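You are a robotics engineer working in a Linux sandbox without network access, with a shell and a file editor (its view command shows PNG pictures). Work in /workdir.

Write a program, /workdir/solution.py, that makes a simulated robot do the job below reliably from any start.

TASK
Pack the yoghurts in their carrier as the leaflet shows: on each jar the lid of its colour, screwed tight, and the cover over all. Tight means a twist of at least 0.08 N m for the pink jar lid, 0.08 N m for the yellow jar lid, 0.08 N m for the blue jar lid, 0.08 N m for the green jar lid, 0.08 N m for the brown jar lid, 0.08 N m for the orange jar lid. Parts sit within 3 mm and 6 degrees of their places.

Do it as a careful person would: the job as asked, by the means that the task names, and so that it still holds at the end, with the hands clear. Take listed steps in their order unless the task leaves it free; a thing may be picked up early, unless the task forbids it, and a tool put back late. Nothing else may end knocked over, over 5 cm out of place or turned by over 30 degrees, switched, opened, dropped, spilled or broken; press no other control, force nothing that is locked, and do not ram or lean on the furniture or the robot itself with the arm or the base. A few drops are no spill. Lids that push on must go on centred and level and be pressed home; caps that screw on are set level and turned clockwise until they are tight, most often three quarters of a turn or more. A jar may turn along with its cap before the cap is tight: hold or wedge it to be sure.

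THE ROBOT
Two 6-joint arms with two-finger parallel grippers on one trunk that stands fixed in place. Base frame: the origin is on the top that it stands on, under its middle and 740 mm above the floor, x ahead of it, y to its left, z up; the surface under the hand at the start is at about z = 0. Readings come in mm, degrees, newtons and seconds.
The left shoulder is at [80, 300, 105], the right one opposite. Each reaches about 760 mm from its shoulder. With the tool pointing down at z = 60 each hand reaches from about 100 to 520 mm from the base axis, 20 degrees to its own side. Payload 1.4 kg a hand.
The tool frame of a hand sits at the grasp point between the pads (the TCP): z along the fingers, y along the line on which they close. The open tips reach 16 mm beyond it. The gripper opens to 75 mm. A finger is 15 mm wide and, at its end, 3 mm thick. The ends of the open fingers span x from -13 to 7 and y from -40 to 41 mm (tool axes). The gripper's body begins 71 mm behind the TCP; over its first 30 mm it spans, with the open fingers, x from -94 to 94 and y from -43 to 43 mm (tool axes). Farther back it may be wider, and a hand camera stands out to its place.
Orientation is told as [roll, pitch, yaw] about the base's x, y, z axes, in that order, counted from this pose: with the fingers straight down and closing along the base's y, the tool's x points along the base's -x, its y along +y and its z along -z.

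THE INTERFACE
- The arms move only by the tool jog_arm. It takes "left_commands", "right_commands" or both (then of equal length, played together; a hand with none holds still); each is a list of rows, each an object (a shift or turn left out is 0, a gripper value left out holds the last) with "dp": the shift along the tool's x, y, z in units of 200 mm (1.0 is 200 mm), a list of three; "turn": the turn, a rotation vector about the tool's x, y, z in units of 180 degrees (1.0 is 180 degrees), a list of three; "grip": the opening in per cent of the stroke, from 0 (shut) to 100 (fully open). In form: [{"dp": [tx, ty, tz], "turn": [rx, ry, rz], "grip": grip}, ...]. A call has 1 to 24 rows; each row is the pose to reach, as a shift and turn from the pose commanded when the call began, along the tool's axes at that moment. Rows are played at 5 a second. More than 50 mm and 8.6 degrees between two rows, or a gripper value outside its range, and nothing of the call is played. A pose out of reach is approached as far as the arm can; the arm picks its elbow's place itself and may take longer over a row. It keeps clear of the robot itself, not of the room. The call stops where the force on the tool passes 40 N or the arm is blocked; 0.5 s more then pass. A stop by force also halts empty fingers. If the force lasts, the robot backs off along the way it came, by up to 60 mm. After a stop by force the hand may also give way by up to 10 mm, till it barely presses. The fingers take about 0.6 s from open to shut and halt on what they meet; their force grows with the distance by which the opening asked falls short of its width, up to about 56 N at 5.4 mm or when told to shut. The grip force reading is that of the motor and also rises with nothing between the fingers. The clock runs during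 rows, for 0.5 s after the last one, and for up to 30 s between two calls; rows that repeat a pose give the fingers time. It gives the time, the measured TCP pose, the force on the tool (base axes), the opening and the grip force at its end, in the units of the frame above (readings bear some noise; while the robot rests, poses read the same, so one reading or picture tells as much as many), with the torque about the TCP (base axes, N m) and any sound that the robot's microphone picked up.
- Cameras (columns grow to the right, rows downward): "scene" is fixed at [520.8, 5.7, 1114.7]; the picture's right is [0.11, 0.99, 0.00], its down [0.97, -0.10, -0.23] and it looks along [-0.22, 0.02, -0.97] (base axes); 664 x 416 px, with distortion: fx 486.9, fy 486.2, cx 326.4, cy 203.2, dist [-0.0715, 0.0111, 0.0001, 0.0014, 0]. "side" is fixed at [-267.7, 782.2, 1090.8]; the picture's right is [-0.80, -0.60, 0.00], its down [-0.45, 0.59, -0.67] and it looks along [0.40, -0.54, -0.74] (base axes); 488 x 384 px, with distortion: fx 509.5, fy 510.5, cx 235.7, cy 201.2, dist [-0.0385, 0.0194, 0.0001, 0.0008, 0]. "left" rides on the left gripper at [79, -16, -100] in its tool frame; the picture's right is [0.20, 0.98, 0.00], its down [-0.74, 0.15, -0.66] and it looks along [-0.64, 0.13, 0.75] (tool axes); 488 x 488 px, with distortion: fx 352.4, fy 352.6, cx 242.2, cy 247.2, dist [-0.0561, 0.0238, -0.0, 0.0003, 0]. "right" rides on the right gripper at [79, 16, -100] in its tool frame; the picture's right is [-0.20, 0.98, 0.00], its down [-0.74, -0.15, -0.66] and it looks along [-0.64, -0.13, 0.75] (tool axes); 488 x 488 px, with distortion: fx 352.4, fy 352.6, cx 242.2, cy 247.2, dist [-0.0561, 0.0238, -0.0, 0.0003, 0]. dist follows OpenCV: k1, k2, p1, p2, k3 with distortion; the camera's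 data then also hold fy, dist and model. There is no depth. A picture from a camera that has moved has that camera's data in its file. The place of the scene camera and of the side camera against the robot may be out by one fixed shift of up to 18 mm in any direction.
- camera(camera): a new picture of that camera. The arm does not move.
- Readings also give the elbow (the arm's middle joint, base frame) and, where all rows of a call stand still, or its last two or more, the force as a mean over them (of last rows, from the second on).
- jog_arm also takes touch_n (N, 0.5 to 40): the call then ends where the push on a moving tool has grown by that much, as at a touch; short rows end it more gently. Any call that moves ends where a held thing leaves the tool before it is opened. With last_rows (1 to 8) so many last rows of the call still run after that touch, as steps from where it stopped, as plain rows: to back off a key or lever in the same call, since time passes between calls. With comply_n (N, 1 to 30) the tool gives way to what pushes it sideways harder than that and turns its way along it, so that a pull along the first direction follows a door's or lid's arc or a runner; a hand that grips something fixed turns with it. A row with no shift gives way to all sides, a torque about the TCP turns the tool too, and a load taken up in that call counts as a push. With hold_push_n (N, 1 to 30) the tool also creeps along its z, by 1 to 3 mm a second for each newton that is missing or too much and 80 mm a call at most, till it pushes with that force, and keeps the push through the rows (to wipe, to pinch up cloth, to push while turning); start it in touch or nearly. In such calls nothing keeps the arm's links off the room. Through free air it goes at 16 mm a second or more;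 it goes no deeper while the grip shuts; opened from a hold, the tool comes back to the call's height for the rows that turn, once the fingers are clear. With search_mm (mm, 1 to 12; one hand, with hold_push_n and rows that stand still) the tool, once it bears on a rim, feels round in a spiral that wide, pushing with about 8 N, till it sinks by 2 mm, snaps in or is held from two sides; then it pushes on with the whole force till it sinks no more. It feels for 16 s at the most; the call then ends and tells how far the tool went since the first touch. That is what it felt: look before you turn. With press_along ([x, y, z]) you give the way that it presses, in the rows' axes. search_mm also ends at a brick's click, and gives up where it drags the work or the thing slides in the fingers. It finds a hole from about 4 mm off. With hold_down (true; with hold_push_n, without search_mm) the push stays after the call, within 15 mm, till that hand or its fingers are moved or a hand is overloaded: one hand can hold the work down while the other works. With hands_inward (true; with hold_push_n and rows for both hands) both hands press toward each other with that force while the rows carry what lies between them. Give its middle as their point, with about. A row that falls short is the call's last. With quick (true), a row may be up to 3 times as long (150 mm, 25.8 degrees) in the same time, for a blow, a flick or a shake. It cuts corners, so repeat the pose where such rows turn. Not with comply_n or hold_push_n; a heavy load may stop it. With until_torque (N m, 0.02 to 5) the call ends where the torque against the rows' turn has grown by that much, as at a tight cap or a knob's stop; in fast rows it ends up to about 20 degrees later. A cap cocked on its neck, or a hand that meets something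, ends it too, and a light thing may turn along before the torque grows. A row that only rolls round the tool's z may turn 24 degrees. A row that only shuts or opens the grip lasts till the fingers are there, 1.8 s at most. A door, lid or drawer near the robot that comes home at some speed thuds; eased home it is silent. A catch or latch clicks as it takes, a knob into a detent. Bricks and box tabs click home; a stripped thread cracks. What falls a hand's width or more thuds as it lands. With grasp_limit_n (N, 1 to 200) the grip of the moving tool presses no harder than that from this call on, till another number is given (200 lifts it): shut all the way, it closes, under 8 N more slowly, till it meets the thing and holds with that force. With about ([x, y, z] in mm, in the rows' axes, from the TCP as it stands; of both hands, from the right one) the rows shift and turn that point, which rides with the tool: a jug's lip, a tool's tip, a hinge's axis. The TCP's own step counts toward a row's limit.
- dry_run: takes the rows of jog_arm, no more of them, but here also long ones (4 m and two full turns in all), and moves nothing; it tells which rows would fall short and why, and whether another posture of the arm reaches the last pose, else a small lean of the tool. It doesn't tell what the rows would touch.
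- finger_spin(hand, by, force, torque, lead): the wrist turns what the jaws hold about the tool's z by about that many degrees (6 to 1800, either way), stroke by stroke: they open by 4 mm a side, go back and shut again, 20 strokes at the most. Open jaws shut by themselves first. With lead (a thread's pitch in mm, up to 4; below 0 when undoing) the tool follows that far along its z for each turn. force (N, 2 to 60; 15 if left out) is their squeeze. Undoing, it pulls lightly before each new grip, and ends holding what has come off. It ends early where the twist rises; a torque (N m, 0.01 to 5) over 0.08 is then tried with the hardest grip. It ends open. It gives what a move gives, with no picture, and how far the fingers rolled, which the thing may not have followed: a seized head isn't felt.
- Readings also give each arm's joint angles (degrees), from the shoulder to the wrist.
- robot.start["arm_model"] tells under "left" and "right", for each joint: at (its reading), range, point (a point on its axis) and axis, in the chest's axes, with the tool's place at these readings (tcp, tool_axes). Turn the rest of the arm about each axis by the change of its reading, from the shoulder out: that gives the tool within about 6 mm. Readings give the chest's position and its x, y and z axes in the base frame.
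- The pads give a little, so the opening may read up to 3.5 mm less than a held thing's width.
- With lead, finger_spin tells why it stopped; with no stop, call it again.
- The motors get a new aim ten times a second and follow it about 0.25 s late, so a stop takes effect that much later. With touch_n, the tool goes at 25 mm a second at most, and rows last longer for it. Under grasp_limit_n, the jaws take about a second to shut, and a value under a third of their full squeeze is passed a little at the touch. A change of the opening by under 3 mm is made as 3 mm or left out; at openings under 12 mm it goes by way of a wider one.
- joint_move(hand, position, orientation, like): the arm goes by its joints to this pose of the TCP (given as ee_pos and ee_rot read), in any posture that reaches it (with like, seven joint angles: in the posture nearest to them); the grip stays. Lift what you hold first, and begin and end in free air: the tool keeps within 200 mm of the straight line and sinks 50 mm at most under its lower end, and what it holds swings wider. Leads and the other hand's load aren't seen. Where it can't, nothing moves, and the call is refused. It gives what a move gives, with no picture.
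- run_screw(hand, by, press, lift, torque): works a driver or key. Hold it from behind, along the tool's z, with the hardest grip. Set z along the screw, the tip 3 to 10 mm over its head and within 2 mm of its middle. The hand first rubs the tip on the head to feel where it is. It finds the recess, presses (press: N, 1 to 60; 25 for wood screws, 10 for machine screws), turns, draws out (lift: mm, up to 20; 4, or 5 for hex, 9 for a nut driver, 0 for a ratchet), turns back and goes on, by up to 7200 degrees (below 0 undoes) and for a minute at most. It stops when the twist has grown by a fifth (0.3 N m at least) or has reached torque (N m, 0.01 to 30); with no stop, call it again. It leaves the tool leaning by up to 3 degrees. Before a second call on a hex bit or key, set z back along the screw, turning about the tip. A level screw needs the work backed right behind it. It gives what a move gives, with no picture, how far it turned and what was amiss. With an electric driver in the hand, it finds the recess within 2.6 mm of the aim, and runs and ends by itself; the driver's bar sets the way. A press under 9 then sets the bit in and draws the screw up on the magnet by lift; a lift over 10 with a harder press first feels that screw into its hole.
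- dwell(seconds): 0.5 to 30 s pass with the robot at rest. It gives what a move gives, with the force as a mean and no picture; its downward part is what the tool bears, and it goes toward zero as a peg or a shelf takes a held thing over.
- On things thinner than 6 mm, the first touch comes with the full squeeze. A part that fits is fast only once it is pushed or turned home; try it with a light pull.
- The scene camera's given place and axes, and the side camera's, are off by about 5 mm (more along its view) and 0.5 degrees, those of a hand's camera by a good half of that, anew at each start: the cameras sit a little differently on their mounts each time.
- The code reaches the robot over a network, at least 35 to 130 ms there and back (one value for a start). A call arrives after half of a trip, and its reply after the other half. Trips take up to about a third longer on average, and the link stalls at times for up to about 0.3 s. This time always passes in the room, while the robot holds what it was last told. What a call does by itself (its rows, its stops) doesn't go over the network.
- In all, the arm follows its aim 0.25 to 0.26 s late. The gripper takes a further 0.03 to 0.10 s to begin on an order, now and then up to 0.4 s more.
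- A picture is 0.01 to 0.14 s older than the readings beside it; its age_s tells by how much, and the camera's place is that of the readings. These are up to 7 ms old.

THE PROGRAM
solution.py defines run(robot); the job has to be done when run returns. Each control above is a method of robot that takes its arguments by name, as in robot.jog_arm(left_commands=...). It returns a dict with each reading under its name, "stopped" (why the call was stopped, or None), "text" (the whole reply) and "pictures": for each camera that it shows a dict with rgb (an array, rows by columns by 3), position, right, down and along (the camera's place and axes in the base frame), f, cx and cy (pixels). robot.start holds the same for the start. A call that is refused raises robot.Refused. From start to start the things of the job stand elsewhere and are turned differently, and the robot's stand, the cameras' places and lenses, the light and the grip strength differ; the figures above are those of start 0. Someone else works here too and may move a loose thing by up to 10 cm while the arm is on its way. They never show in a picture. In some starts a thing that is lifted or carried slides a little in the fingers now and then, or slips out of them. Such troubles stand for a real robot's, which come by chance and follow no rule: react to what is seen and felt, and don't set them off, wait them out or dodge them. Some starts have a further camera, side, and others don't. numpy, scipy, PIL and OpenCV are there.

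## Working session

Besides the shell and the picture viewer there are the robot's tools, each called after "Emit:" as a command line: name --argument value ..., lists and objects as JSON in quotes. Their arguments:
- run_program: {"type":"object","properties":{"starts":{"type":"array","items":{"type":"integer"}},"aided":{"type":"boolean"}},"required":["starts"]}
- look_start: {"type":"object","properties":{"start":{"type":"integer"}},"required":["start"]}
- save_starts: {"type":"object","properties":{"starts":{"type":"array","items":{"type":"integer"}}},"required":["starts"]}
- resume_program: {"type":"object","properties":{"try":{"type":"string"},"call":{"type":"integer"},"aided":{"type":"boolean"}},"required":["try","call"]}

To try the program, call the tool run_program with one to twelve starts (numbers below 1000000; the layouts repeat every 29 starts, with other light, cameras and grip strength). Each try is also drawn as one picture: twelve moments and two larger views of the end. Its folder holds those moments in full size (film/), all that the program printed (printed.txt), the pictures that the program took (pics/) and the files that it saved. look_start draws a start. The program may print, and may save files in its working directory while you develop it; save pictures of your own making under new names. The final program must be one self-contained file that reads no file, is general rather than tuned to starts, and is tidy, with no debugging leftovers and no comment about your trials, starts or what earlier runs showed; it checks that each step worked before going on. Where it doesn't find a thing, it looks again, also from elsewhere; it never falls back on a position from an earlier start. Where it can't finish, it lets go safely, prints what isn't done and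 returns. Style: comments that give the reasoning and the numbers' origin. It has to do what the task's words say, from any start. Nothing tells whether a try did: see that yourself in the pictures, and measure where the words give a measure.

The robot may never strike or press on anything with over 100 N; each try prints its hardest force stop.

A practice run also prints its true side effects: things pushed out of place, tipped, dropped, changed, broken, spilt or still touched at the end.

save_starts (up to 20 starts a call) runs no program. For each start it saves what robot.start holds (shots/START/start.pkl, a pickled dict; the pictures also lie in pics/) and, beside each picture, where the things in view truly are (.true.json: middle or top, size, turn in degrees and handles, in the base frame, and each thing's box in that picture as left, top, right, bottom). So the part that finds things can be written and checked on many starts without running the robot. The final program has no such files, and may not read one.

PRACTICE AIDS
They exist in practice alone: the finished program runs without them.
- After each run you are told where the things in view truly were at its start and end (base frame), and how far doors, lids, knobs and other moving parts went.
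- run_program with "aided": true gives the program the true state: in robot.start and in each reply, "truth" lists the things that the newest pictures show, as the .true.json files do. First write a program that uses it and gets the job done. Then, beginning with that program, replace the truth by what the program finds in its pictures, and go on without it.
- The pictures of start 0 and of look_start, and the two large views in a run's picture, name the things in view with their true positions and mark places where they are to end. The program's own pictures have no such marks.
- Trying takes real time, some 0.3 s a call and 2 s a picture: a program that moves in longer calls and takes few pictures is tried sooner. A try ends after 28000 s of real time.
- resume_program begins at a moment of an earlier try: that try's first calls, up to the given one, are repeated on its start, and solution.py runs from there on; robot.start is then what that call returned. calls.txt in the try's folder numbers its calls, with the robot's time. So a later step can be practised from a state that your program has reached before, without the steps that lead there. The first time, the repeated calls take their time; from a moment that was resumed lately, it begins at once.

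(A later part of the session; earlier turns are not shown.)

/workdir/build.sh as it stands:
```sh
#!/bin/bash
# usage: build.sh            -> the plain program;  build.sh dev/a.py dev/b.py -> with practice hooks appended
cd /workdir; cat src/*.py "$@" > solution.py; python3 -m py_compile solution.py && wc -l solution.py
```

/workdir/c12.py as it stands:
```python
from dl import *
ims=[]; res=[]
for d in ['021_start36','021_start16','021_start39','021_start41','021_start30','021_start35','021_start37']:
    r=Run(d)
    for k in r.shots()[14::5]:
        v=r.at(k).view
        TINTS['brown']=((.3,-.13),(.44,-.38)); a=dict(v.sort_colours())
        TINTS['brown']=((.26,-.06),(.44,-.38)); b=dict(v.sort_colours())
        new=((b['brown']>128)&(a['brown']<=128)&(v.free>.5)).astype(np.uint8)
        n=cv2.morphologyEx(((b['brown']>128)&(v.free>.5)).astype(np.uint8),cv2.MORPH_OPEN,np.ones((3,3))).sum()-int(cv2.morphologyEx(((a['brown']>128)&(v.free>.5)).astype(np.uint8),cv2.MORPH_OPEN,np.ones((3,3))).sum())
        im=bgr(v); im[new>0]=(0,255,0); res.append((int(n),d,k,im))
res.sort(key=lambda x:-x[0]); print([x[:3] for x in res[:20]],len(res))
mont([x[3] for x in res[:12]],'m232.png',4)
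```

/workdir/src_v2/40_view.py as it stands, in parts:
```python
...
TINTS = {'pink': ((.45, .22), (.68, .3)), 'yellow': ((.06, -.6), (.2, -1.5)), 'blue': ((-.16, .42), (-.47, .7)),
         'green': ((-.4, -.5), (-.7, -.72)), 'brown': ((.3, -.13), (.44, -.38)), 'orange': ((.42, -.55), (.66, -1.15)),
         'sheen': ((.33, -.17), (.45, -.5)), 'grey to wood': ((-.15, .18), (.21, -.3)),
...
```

View /workdir/m232.png

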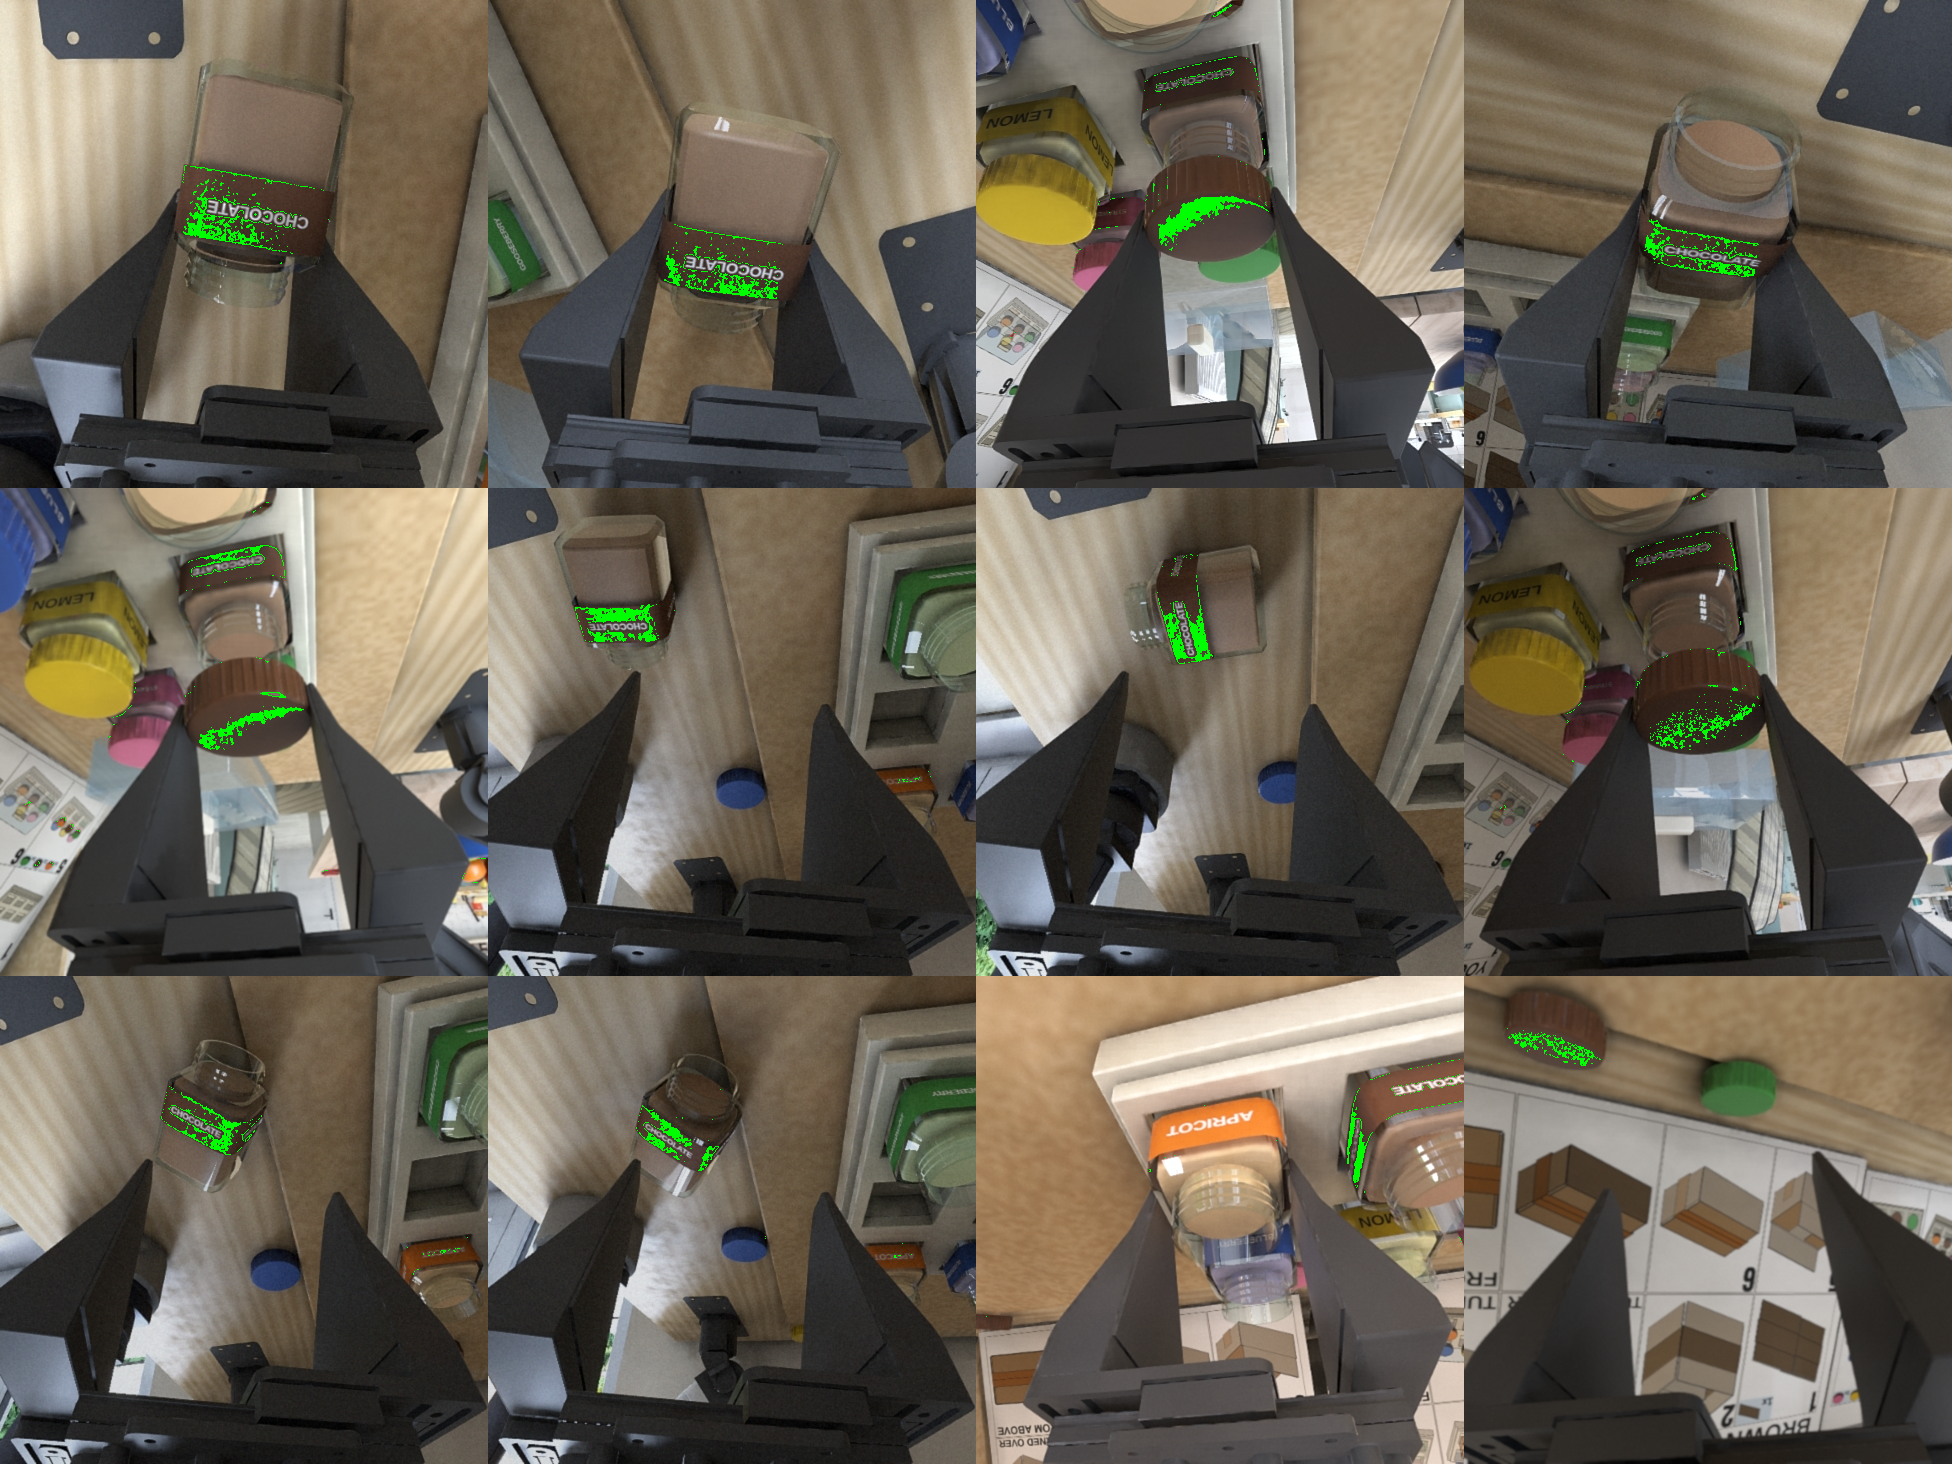

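```bash
cd /workdir && sed -i "s/TINTS\['brown'\]=((.3,-.13),(.44,-.38))/TINTS['brown']=((.26,-.06),(.44,-.38))/; s/TINTS\['brown'\]=((.26,-.06),(.44,-.38)); b=/TINTS['brown']=((.24,-.01),(.44,-.38)); b=/; s/m232/m233/; s/res\[:12\]/res[3:23]/; s/,4)$/,5)/" c12.py && python3 c12.py
```

```text
[(18446744073709551615, '021_start39', 345), (18446744073709551615, '021_start39', 549), (18446744073709551615, '021_start39', 594), (18446744073709551615, '021_start41', 637), (18446744073709551615, '021_start30', 56), (18446744073709551615, '021_start30', 321), (18446744073709551615, '021_start37', 185), (18446744073709551614, '021_start36', 157), (18446744073709551614, '021_start36', 472), (18446744073709551614, '021_start36', 770), (18446744073709551614, '021_start16', 56), (18446744073709551614, '021_start39', 34), (18446744073709551614, '021_start35', 98), (18446744073709551614, '021_start35', 576), (18446744073709551614, '021_start37', 290), (18446744073709551613, '021_start16', 34), (18446744073709551613, '021_start16', 103), (18446744073709551613, '021_start16', 180), (18446744073709551613, '021_start41', 143), (18446744073709551613, '021_start35', 44)] 230/workdir/c12.py:10: RuntimeWarning: overflow encountered in scalar subtract
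  n=cv2.morphologyEx(((b['brown']>128)&(v.free>.5)).astype(np.uint8),cv2.MORPH_OPEN,np.ones((3,3))).sum()-int(cv2.morphologyEx(((a['brown']>128)&(v.free>.5)).astype(np.uint8),cv2.MORPH_OPEN,np.ones((3,3))).sum())
```

View /workdir/m233.png

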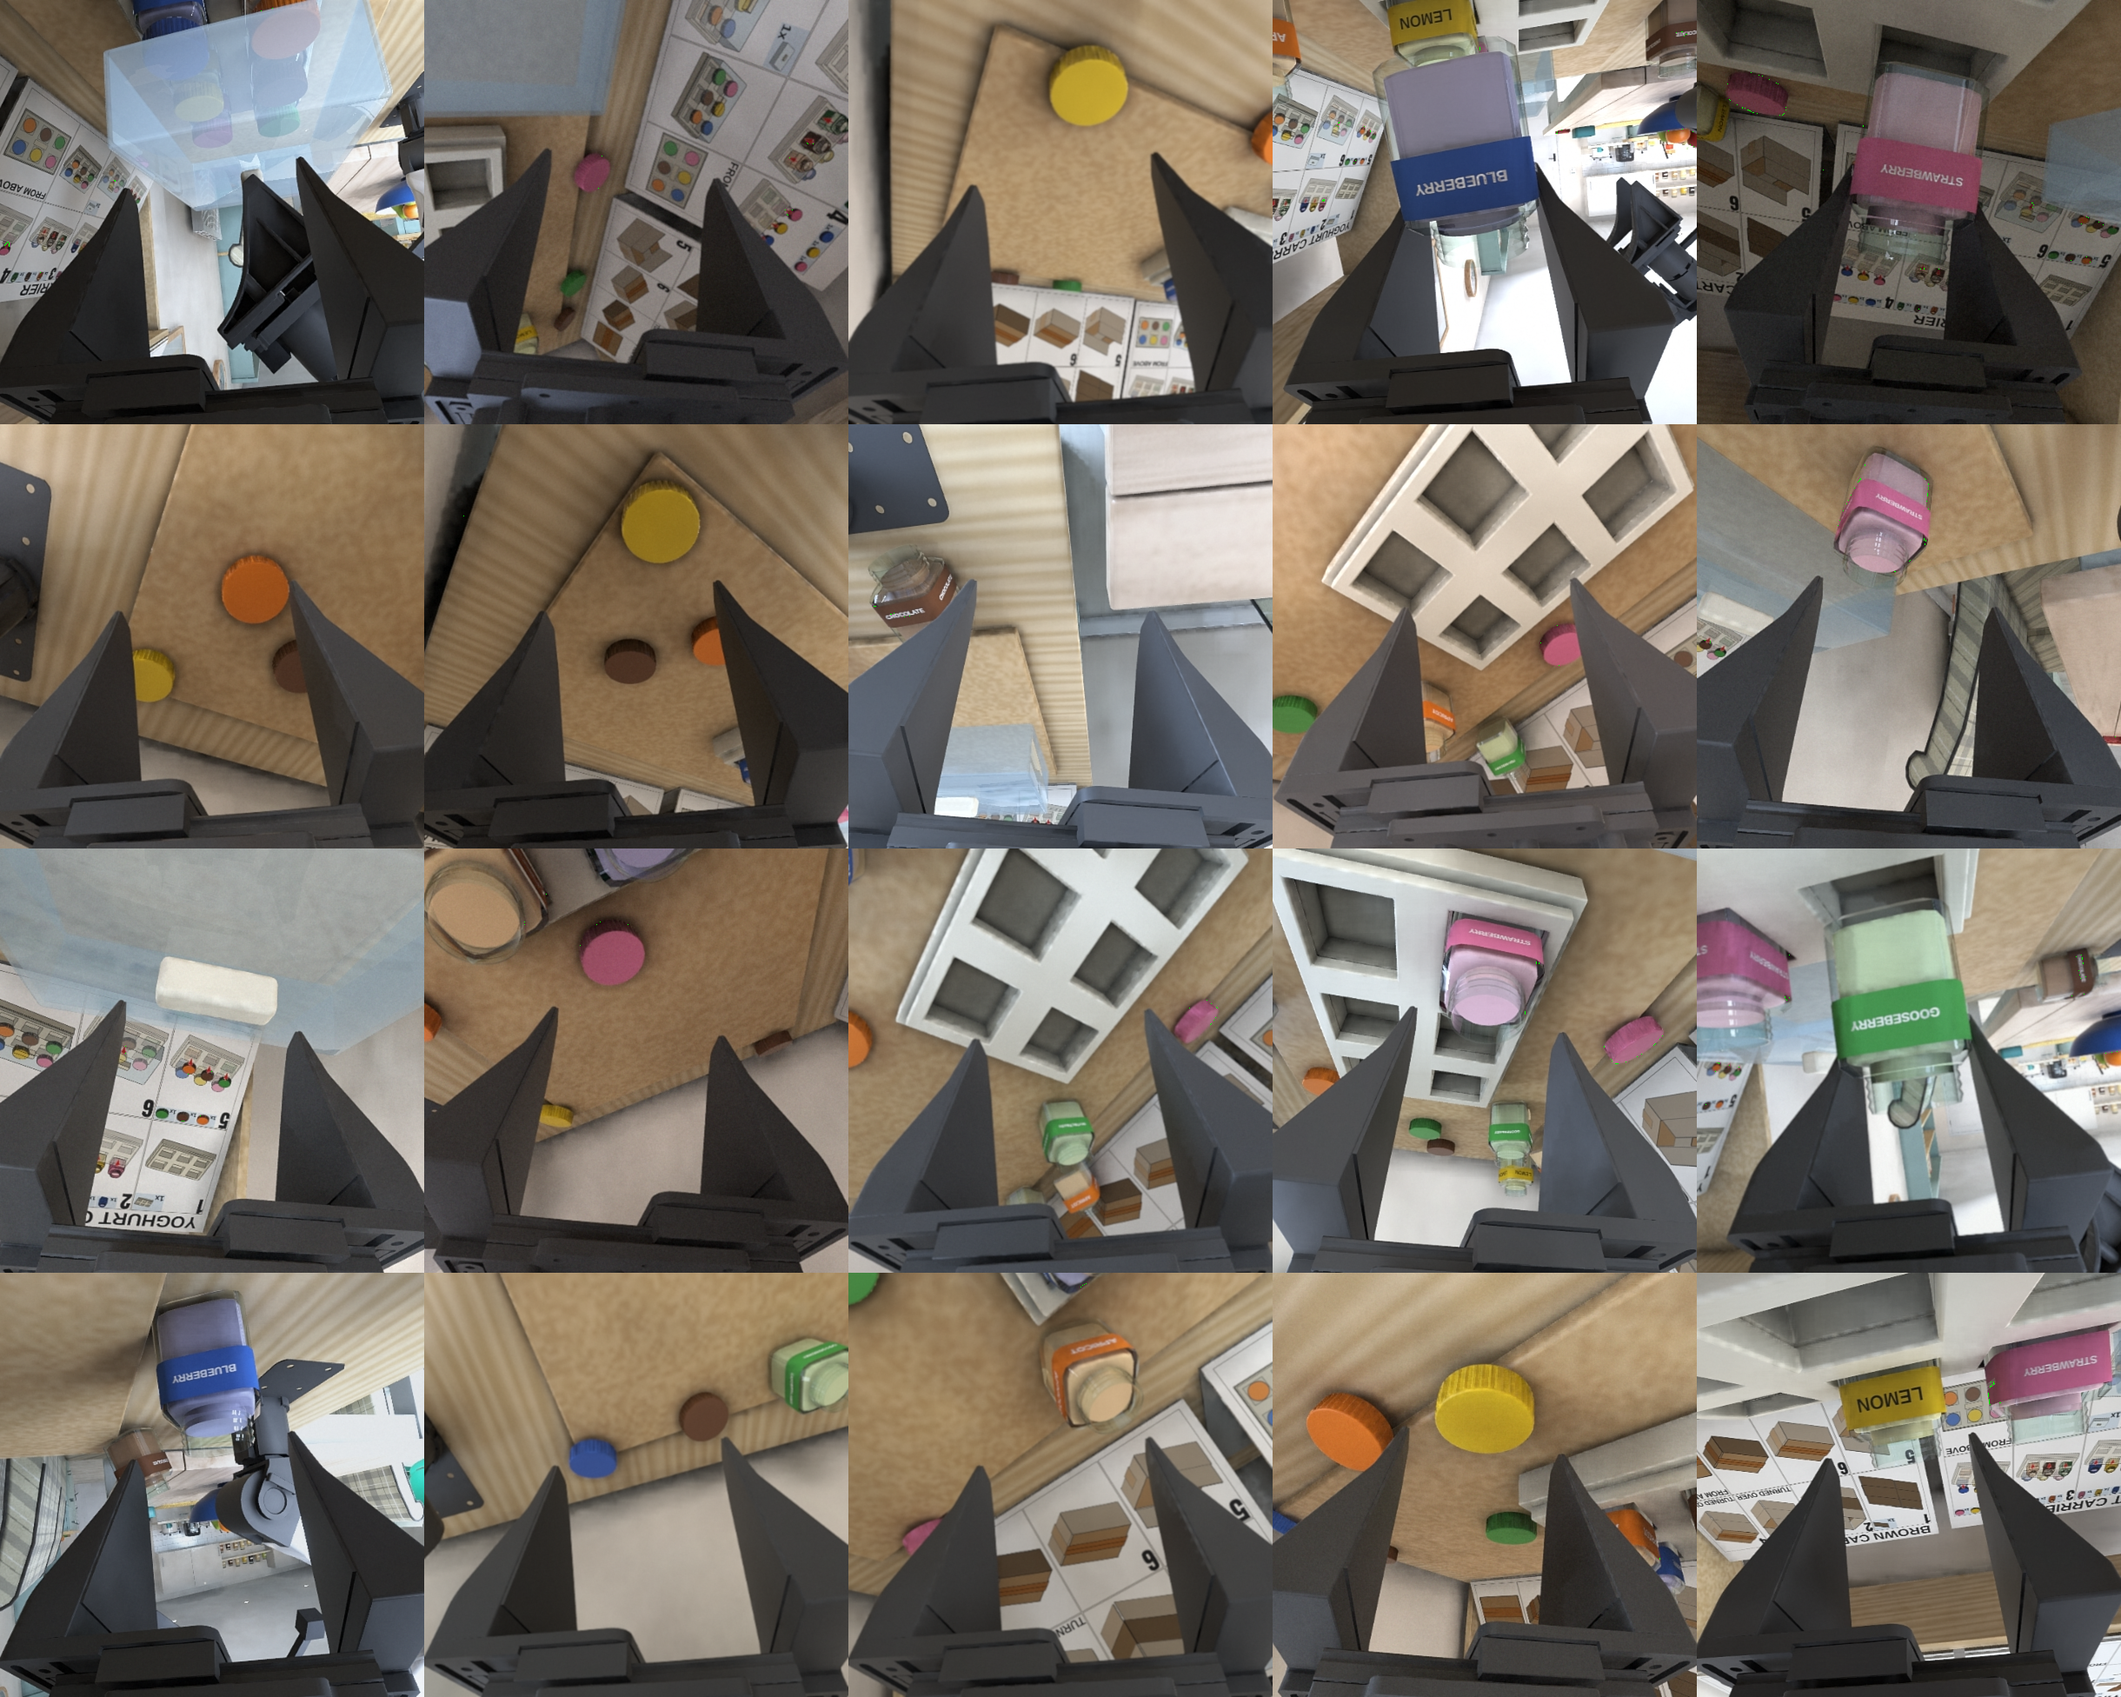

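```bash
cd /workdir && sed -i "s/n=cv2.morphologyEx(((b\['brown'\]>128)&(v.free>.5)).astype(np.uint8),cv2.MORPH_OPEN,np.ones((3,3))).sum()-/n=int(cv2.morphologyEx(((b['brown']>128)\&(v.free>.5)).astype(np.uint8),cv2.MORPH_OPEN,np.ones((3,3))).sum())-/; s/m233/m234/; s/res\[3:23\]/res[:15]/" c12.py && python3 c12.py
```

```text
[(749, '021_start36', 581), (456, '021_start36', 681), (408, '021_start37', 587), (360, '021_start36', 605), (206, '021_start35', 287), (172, '021_start37', 77), (162, '021_start36', 662), (157, '021_start36', 384), (149, '021_start41', 467), (140, '021_start36', 646), (139, '021_start41', 88), (135, '021_start37', 90), (133, '021_start35', 54), (118, '021_start36', 632), (112, '021_start36', 421), (108, '021_start39', 434), (104, '021_start36', 709), (102, '021_start41', 107), (46, '021_start41', 410), (43, '021_start36', 617)] 230
```

View /workdir/m234.png

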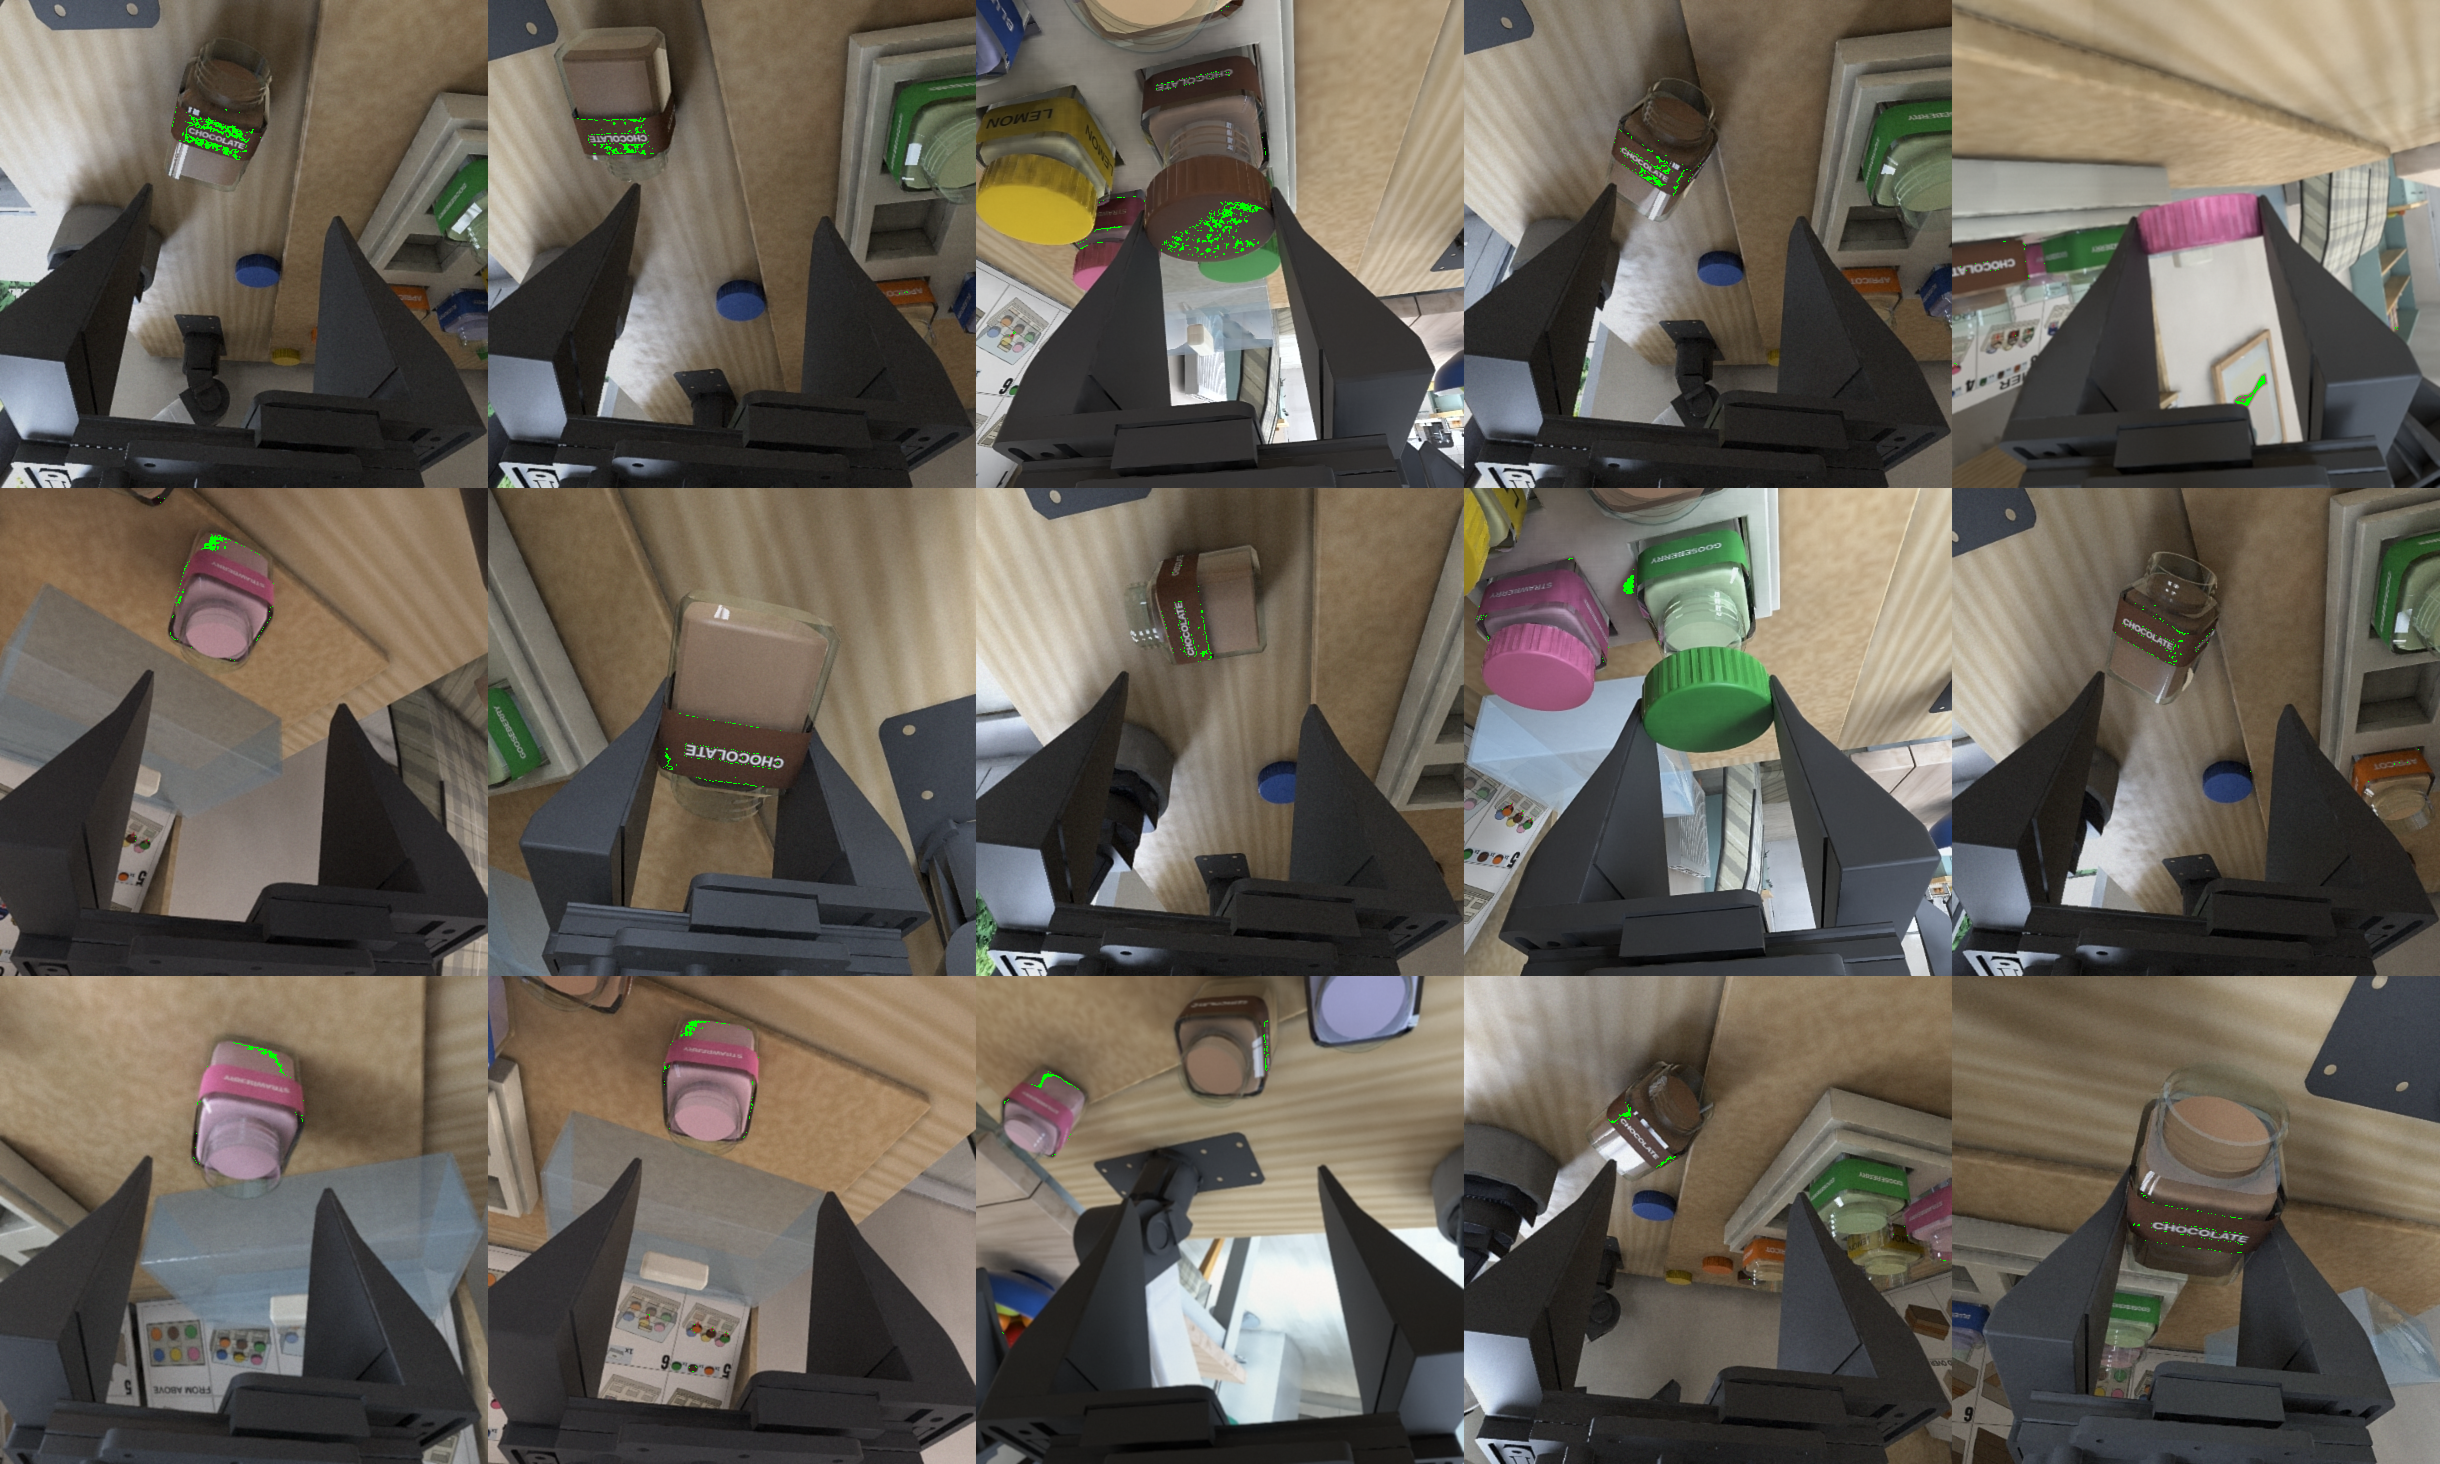

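```bash
cd /workdir && sed -i "s/'brown': ((.3, -.13), (.44, -.38))/'brown': ((.26, -.06), (.44, -.38))/" src/40_view.py && grep -n "'brown': ((" src/40_view.py; show(){ awk -F'[][]' -v a=$2 -v b=$3 '$2>=a && $2<=b' runs/$1/log.txt | cut -c1-210; echo; }; show 021_start29 405 520; show 021_start37 520 560; show 021_start39 668 745; show 021_start41 295 325
```

```text
20:         'green': ((-.4, -.5), (-.7, -.72)), 'brown': ((.26, -.06), (.44, -.38)), 'orange': ((.42, -.55), (.66, -1.15)),
   cover [439. 296.  52.] tilt 1 err [-3. -2. -4.] truetilt 0
[405] take right pitch -20 h 12 askew 0
[416] track_held -> not seen
[416] take -> w 48.6 pitch -20 h 11 grip [ 1.4  0.  10.9] blue lid [ 199. -237.   74.] tilt 1 err [-3. -3.  3.] truetilt 9
[418] look_at_work -> off seat [-0.7 -6.  40. ] tilt 5.5 yaw -44.3 grip [ 0.4 -0.2  8.9] pitch -22 h 8 | true off seat [-1. -5. 40.] yaw 21 tilt 9
[423] track_held -> not seen
[423] look_at_work -> off seat [ 0.8  0.4 21.5] tilt 0.1 yaw -44.9 grip [ 0.4 -0.2  8.9] pitch -22 h 8 | true off seat [ 1. -0. 21.] yaw 20 tilt 4
[424] sink -> at [-0.3 -0.9  6.5] tilt 0.4 yaw -45.0 F [-0.5, 0.2, 1.5]
[425]    stroke 18 turned 130.72 before 0.00  h 5.16 [0.02, -0.03, 0.05] w 47.80
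[430]    stroke 19 turned 138.18 before 130.72  h 2.81 [0.04, -0.01, 0.09] w 47.80
[431] there is no room to turn the blue lid
[438]    stroke 16 turned 115.51 before 268.89  h 0.21 [0.08, 0.04, 0.06] w 47.50
[443]    stroke 18 turned 68.02 before 384.40 stopped in row 11  h -2.06 [0.02, -0.02, -0.01] w 47.50
[444]    stroke 3 turned 8.41 before 452.41  h -2.25 [0.09, -0.02, 0.48] w 47.80
[445]    stroke 3 turned 8.73 before 460.83  h -2.54 [0.02, -0.06, 0.36] w 47.80
[446]    stroke 2 turned -0.24 before 469.55  h -2.52 [-0.04, -0.02, 0.0] w 47.80
[448] pack -> True true off seat [ 0. -0.  0.] yaw 17 tilt 0
[448] pack ==== green lid real 1209 cpu 94 mem 300
[451] locate -> 1 views green lid [ 549. -283.   12.] tilt 22 err [-5. -4. -4.] truetilt 22
[451] take right pitch -40 h 11 askew 0
[461] take -> w 47.5 pitch -39 h 10 grip [ 0.8 -0.6 12. ] green lid [ 535. -282.   59.] tilt 24 err [-3. -1. -3.] truetilt 22
[463] look_at_work -> off seat [ 4.9  3.9 32.6] tilt 2.8 yaw 29.6 grip [ 3.1 -0.4 12.5] pitch -42 h 11 | true off seat [ 5.  2. 33.] yaw 5 tilt 3
[468] look_at_work -> off seat [-1.5 -4.6 18.9] tilt 1.2 yaw 30.3 grip [ 4.9  0.1 15.6] pitch -42 h 15 | true off seat [-1. -6. 19.] yaw 4 tilt 1
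[472] look_at_work -> off seat [-0.6 -0.2 22.8] tilt 0.4 yaw 30.0 grip [ 4.8 -0.2 15.7] pitch -42 h 15 | true off seat [ 0. -2. 23.] yaw 4 tilt 1
[473] sink -> at [-0.3  1.1  4.6] tilt 0.6 yaw 29.8 F [0.1, -1.0, 1.2]
[474]    stroke 15 turned 108.23 before 0.00  h 4.59 [-0.02, -0.02, 0.06] w 47.00
[479]    stroke 17 turned 123.37 before 108.23  h 4.77 [-0.01, 0.03, 0.08] w 47.00
[484]    stroke 17 turned 123.60 before 231.60  h 2.09 [0.0, -0.02, 0.06] w 47.20
[489]    stroke 17 turned 100.74 before 355.20 stopped in row 15  h -0.24 [-0.04, 0.04, -0.03] w 47.50
[490]    stroke 3 turned 10.27 before 455.94  h -0.33 [0.08, 0.04, 0.26] w 47.20
[491]    stroke 3 turned 10.55 before 466.21  h -0.97 [0.0, 0.06, 0.05] w 47.20
[496]    stroke 9 turned 9.96 before 476.76 stopped in row 3 ( h 0.80 [-0.04, 0.0, -0.02] w 47.20
[497]    stroke 3 turned 10.12 before 486.72  h -0.02 [0.07, -0.01, 0.08] w 42.70
[497] the green lid is not held squarely
[507]    stroke 15 turned 4.53 before 496.84 stopped in row 3 ( h -0.66 [0.03, -0.03, 0.01] w 47.50
[508]    stroke 3 turned 9.19 before 501.37  h -0.64 [0.0, -0.06, 0.41] w 47.80
[509]    stroke 3 turned 9.61 before 510.56  h -0.65 [-0.07, 0.09, 0.35] w 47.50
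[510]    stroke 2 turned -0.25 before 520.18  h -0.63 [0.06, -0.03, 0.05] w 47.50
[512] pack -> True true off seat [0. 0. 0.] yaw 0 tilt 0
[512] pack ==== brown lid real 1377 cpu 99 mem 300
[515] locate -> 1 views brown lid [ 389. -140.   21.] tilt 0 err [-3. -3.  1.] truetilt 0
[515] take right pitch -20 h 12 askew 0

   orange jar [522.   4.  51.] tilt 0 err [-1. -2.  1.] truetilt 0
   green lid [555. -71.  19.] tilt 20 err [-0. -1.  3.] truetilt 20
[522]    stroke 16 turned 115.20 before 324.52  h -1.33 [0.0, 0.09, 0.17] w 47.80
[528]    stroke 10 turned 13.29 before 439.72 stopped in row 4 ( h -0.42 [-0.02, 0.03, -0.02] w 47.50
[529]    stroke 3 turned 9.01 before 453.02  h -0.63 [0.1, 0.11, 0.48] w 47.80
[530]    stroke 3 turned 9.33 before 462.03  h -0.11 [0.12, 0.04, 0.44] w 47.50
[531]    stroke 2 turned -0.20 before 471.36  h -0.20 [0.09, 0.06, 0.15] w 47.50
[533] pack -> True true off seat [0. 0. 0.] yaw 16 tilt 0
[533] pack ==== brown lid real 1421 cpu 116 mem 298
[536] locate -> 1 views brown lid [ 509. -396.   18.] tilt 16 err [-1. -4.  3.] truetilt 17
[536] take right pitch -50 h 10 askew 0
[543] the right hand met something on its way
[548] locate -> 2 views brown lid [ 509. -395.   18.] tilt 17 err [-1. -3.  3.] truetilt 17
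[548] take right pitch -50 h 10 askew 0
[560] take -> w 47.8 pitch -50 h 6 grip [-2.3  0.3 11.3] brown lid [ 495. -382.   57.] tilt 16 err [-0. -1.  4.] truetilt 18
[560] set_down [ 315.  -267.5   20. ] tilt 0

[668]    stroke 2 turned 0.00 before 475.50  h -3.87 [0.01, -0.04, 0.0] w 47.60
[670] pack -> True true off seat [0. 0. 0.] yaw 25 tilt 0
[670] pack ==== brown lid real 1836 cpu 153 mem 303
[673] locate -> 1 views brown lid [ 551. -343.   10.] tilt 17 err [-3. -2. -5.] truetilt 17
[673] take right pitch -40 h 11 askew 0
[677] the brown lid is not where it was
[682] locate -> 2 views brown lid [ 549. -342.   13.] tilt 17 err [-5. -1. -2.] truetilt 17
[684] locate -> 1 views brown lid [ 549. -344.   14.] tilt 17 err [-5. -3. -1.] truetilt 17
[684] take right pitch -40 h 11 askew 0
[688] the brown lid is not where it was
[693] locate -> 2 views brown lid [ 549. -342.   13.] tilt 17 err [-5. -1. -2.] truetilt 17
[695] locate -> 1 views brown lid [ 548. -341.   14.] tilt 14 err [-6. -0. -1.] truetilt 17
[695] take right pitch -40 h 11 askew 0
[705] a straight move is out of the right arm's reach
[709] look_at_work -> off seat [ 2.7 -0.8 27.8] tilt 1.5 yaw 29.6 grip [ 2.6  1.1 21.2] pitch -40 h 18 | true off seat [ 6. -2. 29.] yaw 44 tilt 1
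[712] look_at_work -> off seat [-0.8 -1.4 21.4] tilt 0.4 yaw 30.2 grip [ 2.4  1.1 21.3] pitch -40 h 18 | true off seat [ 3. -2. 22.] yaw 44 tilt 0
[713] sink -> at [-2.2  0.5  3.9] tilt 0.7 yaw 30.3 F [-1.2, -0.3, -0.7]
[714]    stroke 14 turned 101.17 before 0.00  h 3.30 [-0.05, -0.01, 0.04] w 46.80
[718] !! stopped stopped in row 1 (right hand): the held thing left the tool; the commanded pose is now the measured one
[719] the fingers did not shut on the brown lid as they should
[727]    stroke 16 turned 115.59 before 101.17  h -1.44 [0.0, -0.03, 0.03] w 48.00
[732]    stroke 18 turned 131.03 before 216.76  h -4.46 [0.0, 0.04, 0.04] w 47.60
[737]    stroke 18 turned 114.05 before 347.79 stopped in row 17  h -1.84 [-0.01, 0.02, -0.01] w 47.60
[738]    stroke 3 turned 9.55 before 461.84  h -2.36 [-0.08, 0.02, 0.18] w 47.20
[739]    stroke 3 turned 9.08 before 471.39  h -2.30 [-0.03, 0.04, 0.33] w 47.60
[740]    stroke 2 turned -0.35 before 480.47  h -2.11 [-0.06, 0.02, 0.03] w 47.60
[742] pack -> True true off seat [-0.  0.  0.] yaw 40 tilt 0
[742] pack ==== orange lid real 1997 cpu 165 mem 303

   pink jar [300. 259.  50.] tilt 0 err [-2.  1. -0.] truetilt 0 doubted
[295] locate -> 1 views pink lid [ 529. -246.   21.] tilt 0 err [-5. -3.  1.] truetilt 0
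[295] take right pitch -30 h 12 askew 0
[305] take -> w 47.7 pitch -30 h 13 grip [ 1.4  0.5 14.5] pink lid [ 519. -261.   60.] tilt 1 err [-2. -2. -1.] truetilt 1
[307] look_at_work -> off seat [ 7.2  0.  35.2] tilt 5.1 yaw 29.7 grip [ 2.7  0.2 17.1] pitch -26 h 17 | true off seat [ 6.  0. 36.] yaw 23 tilt 6
[309] the right hand met something on its way
[310] set_down [ 352.5 -167.5   20. ] tilt 0
[312] track_held -> not seen
[323] locate -> 2 views pink lid [ 359. -163.   22.] tilt 1 err [-5. -3.  2.] truetilt 0
[323] take left pitch -30 h 12 askew 0
```

```bash
cd /workdir && (timeout 500 python3 mock.py 2 11 2>&1 | tail -12); ./build.sh dev/rec.py
```

```text
2 pi:l0 ye:r15 bl:r15 gr:r90~15>(302,-180,t90)r45 br:l45>(252,220,t0)l0 or:r15 pi:l40 ye:r20 bl:r50>(265,-192,t0)r20 gr:l30 br:r20 or:r0>(228,-205,t0)r10 C:l24 | 30s
11 pi:l15 ye:r30 bl:l30 gr:r105~32>(252,-255,t90)r60 br:l105>(252,370,t90)l60 or:r0 pi:r50>(228,170,t0)l20 ye:l20 bl:r20 gr:r30 br:r50>(278,-168,t0)l20 or:r10 C:l30 | 26s
2778 solution.py
```

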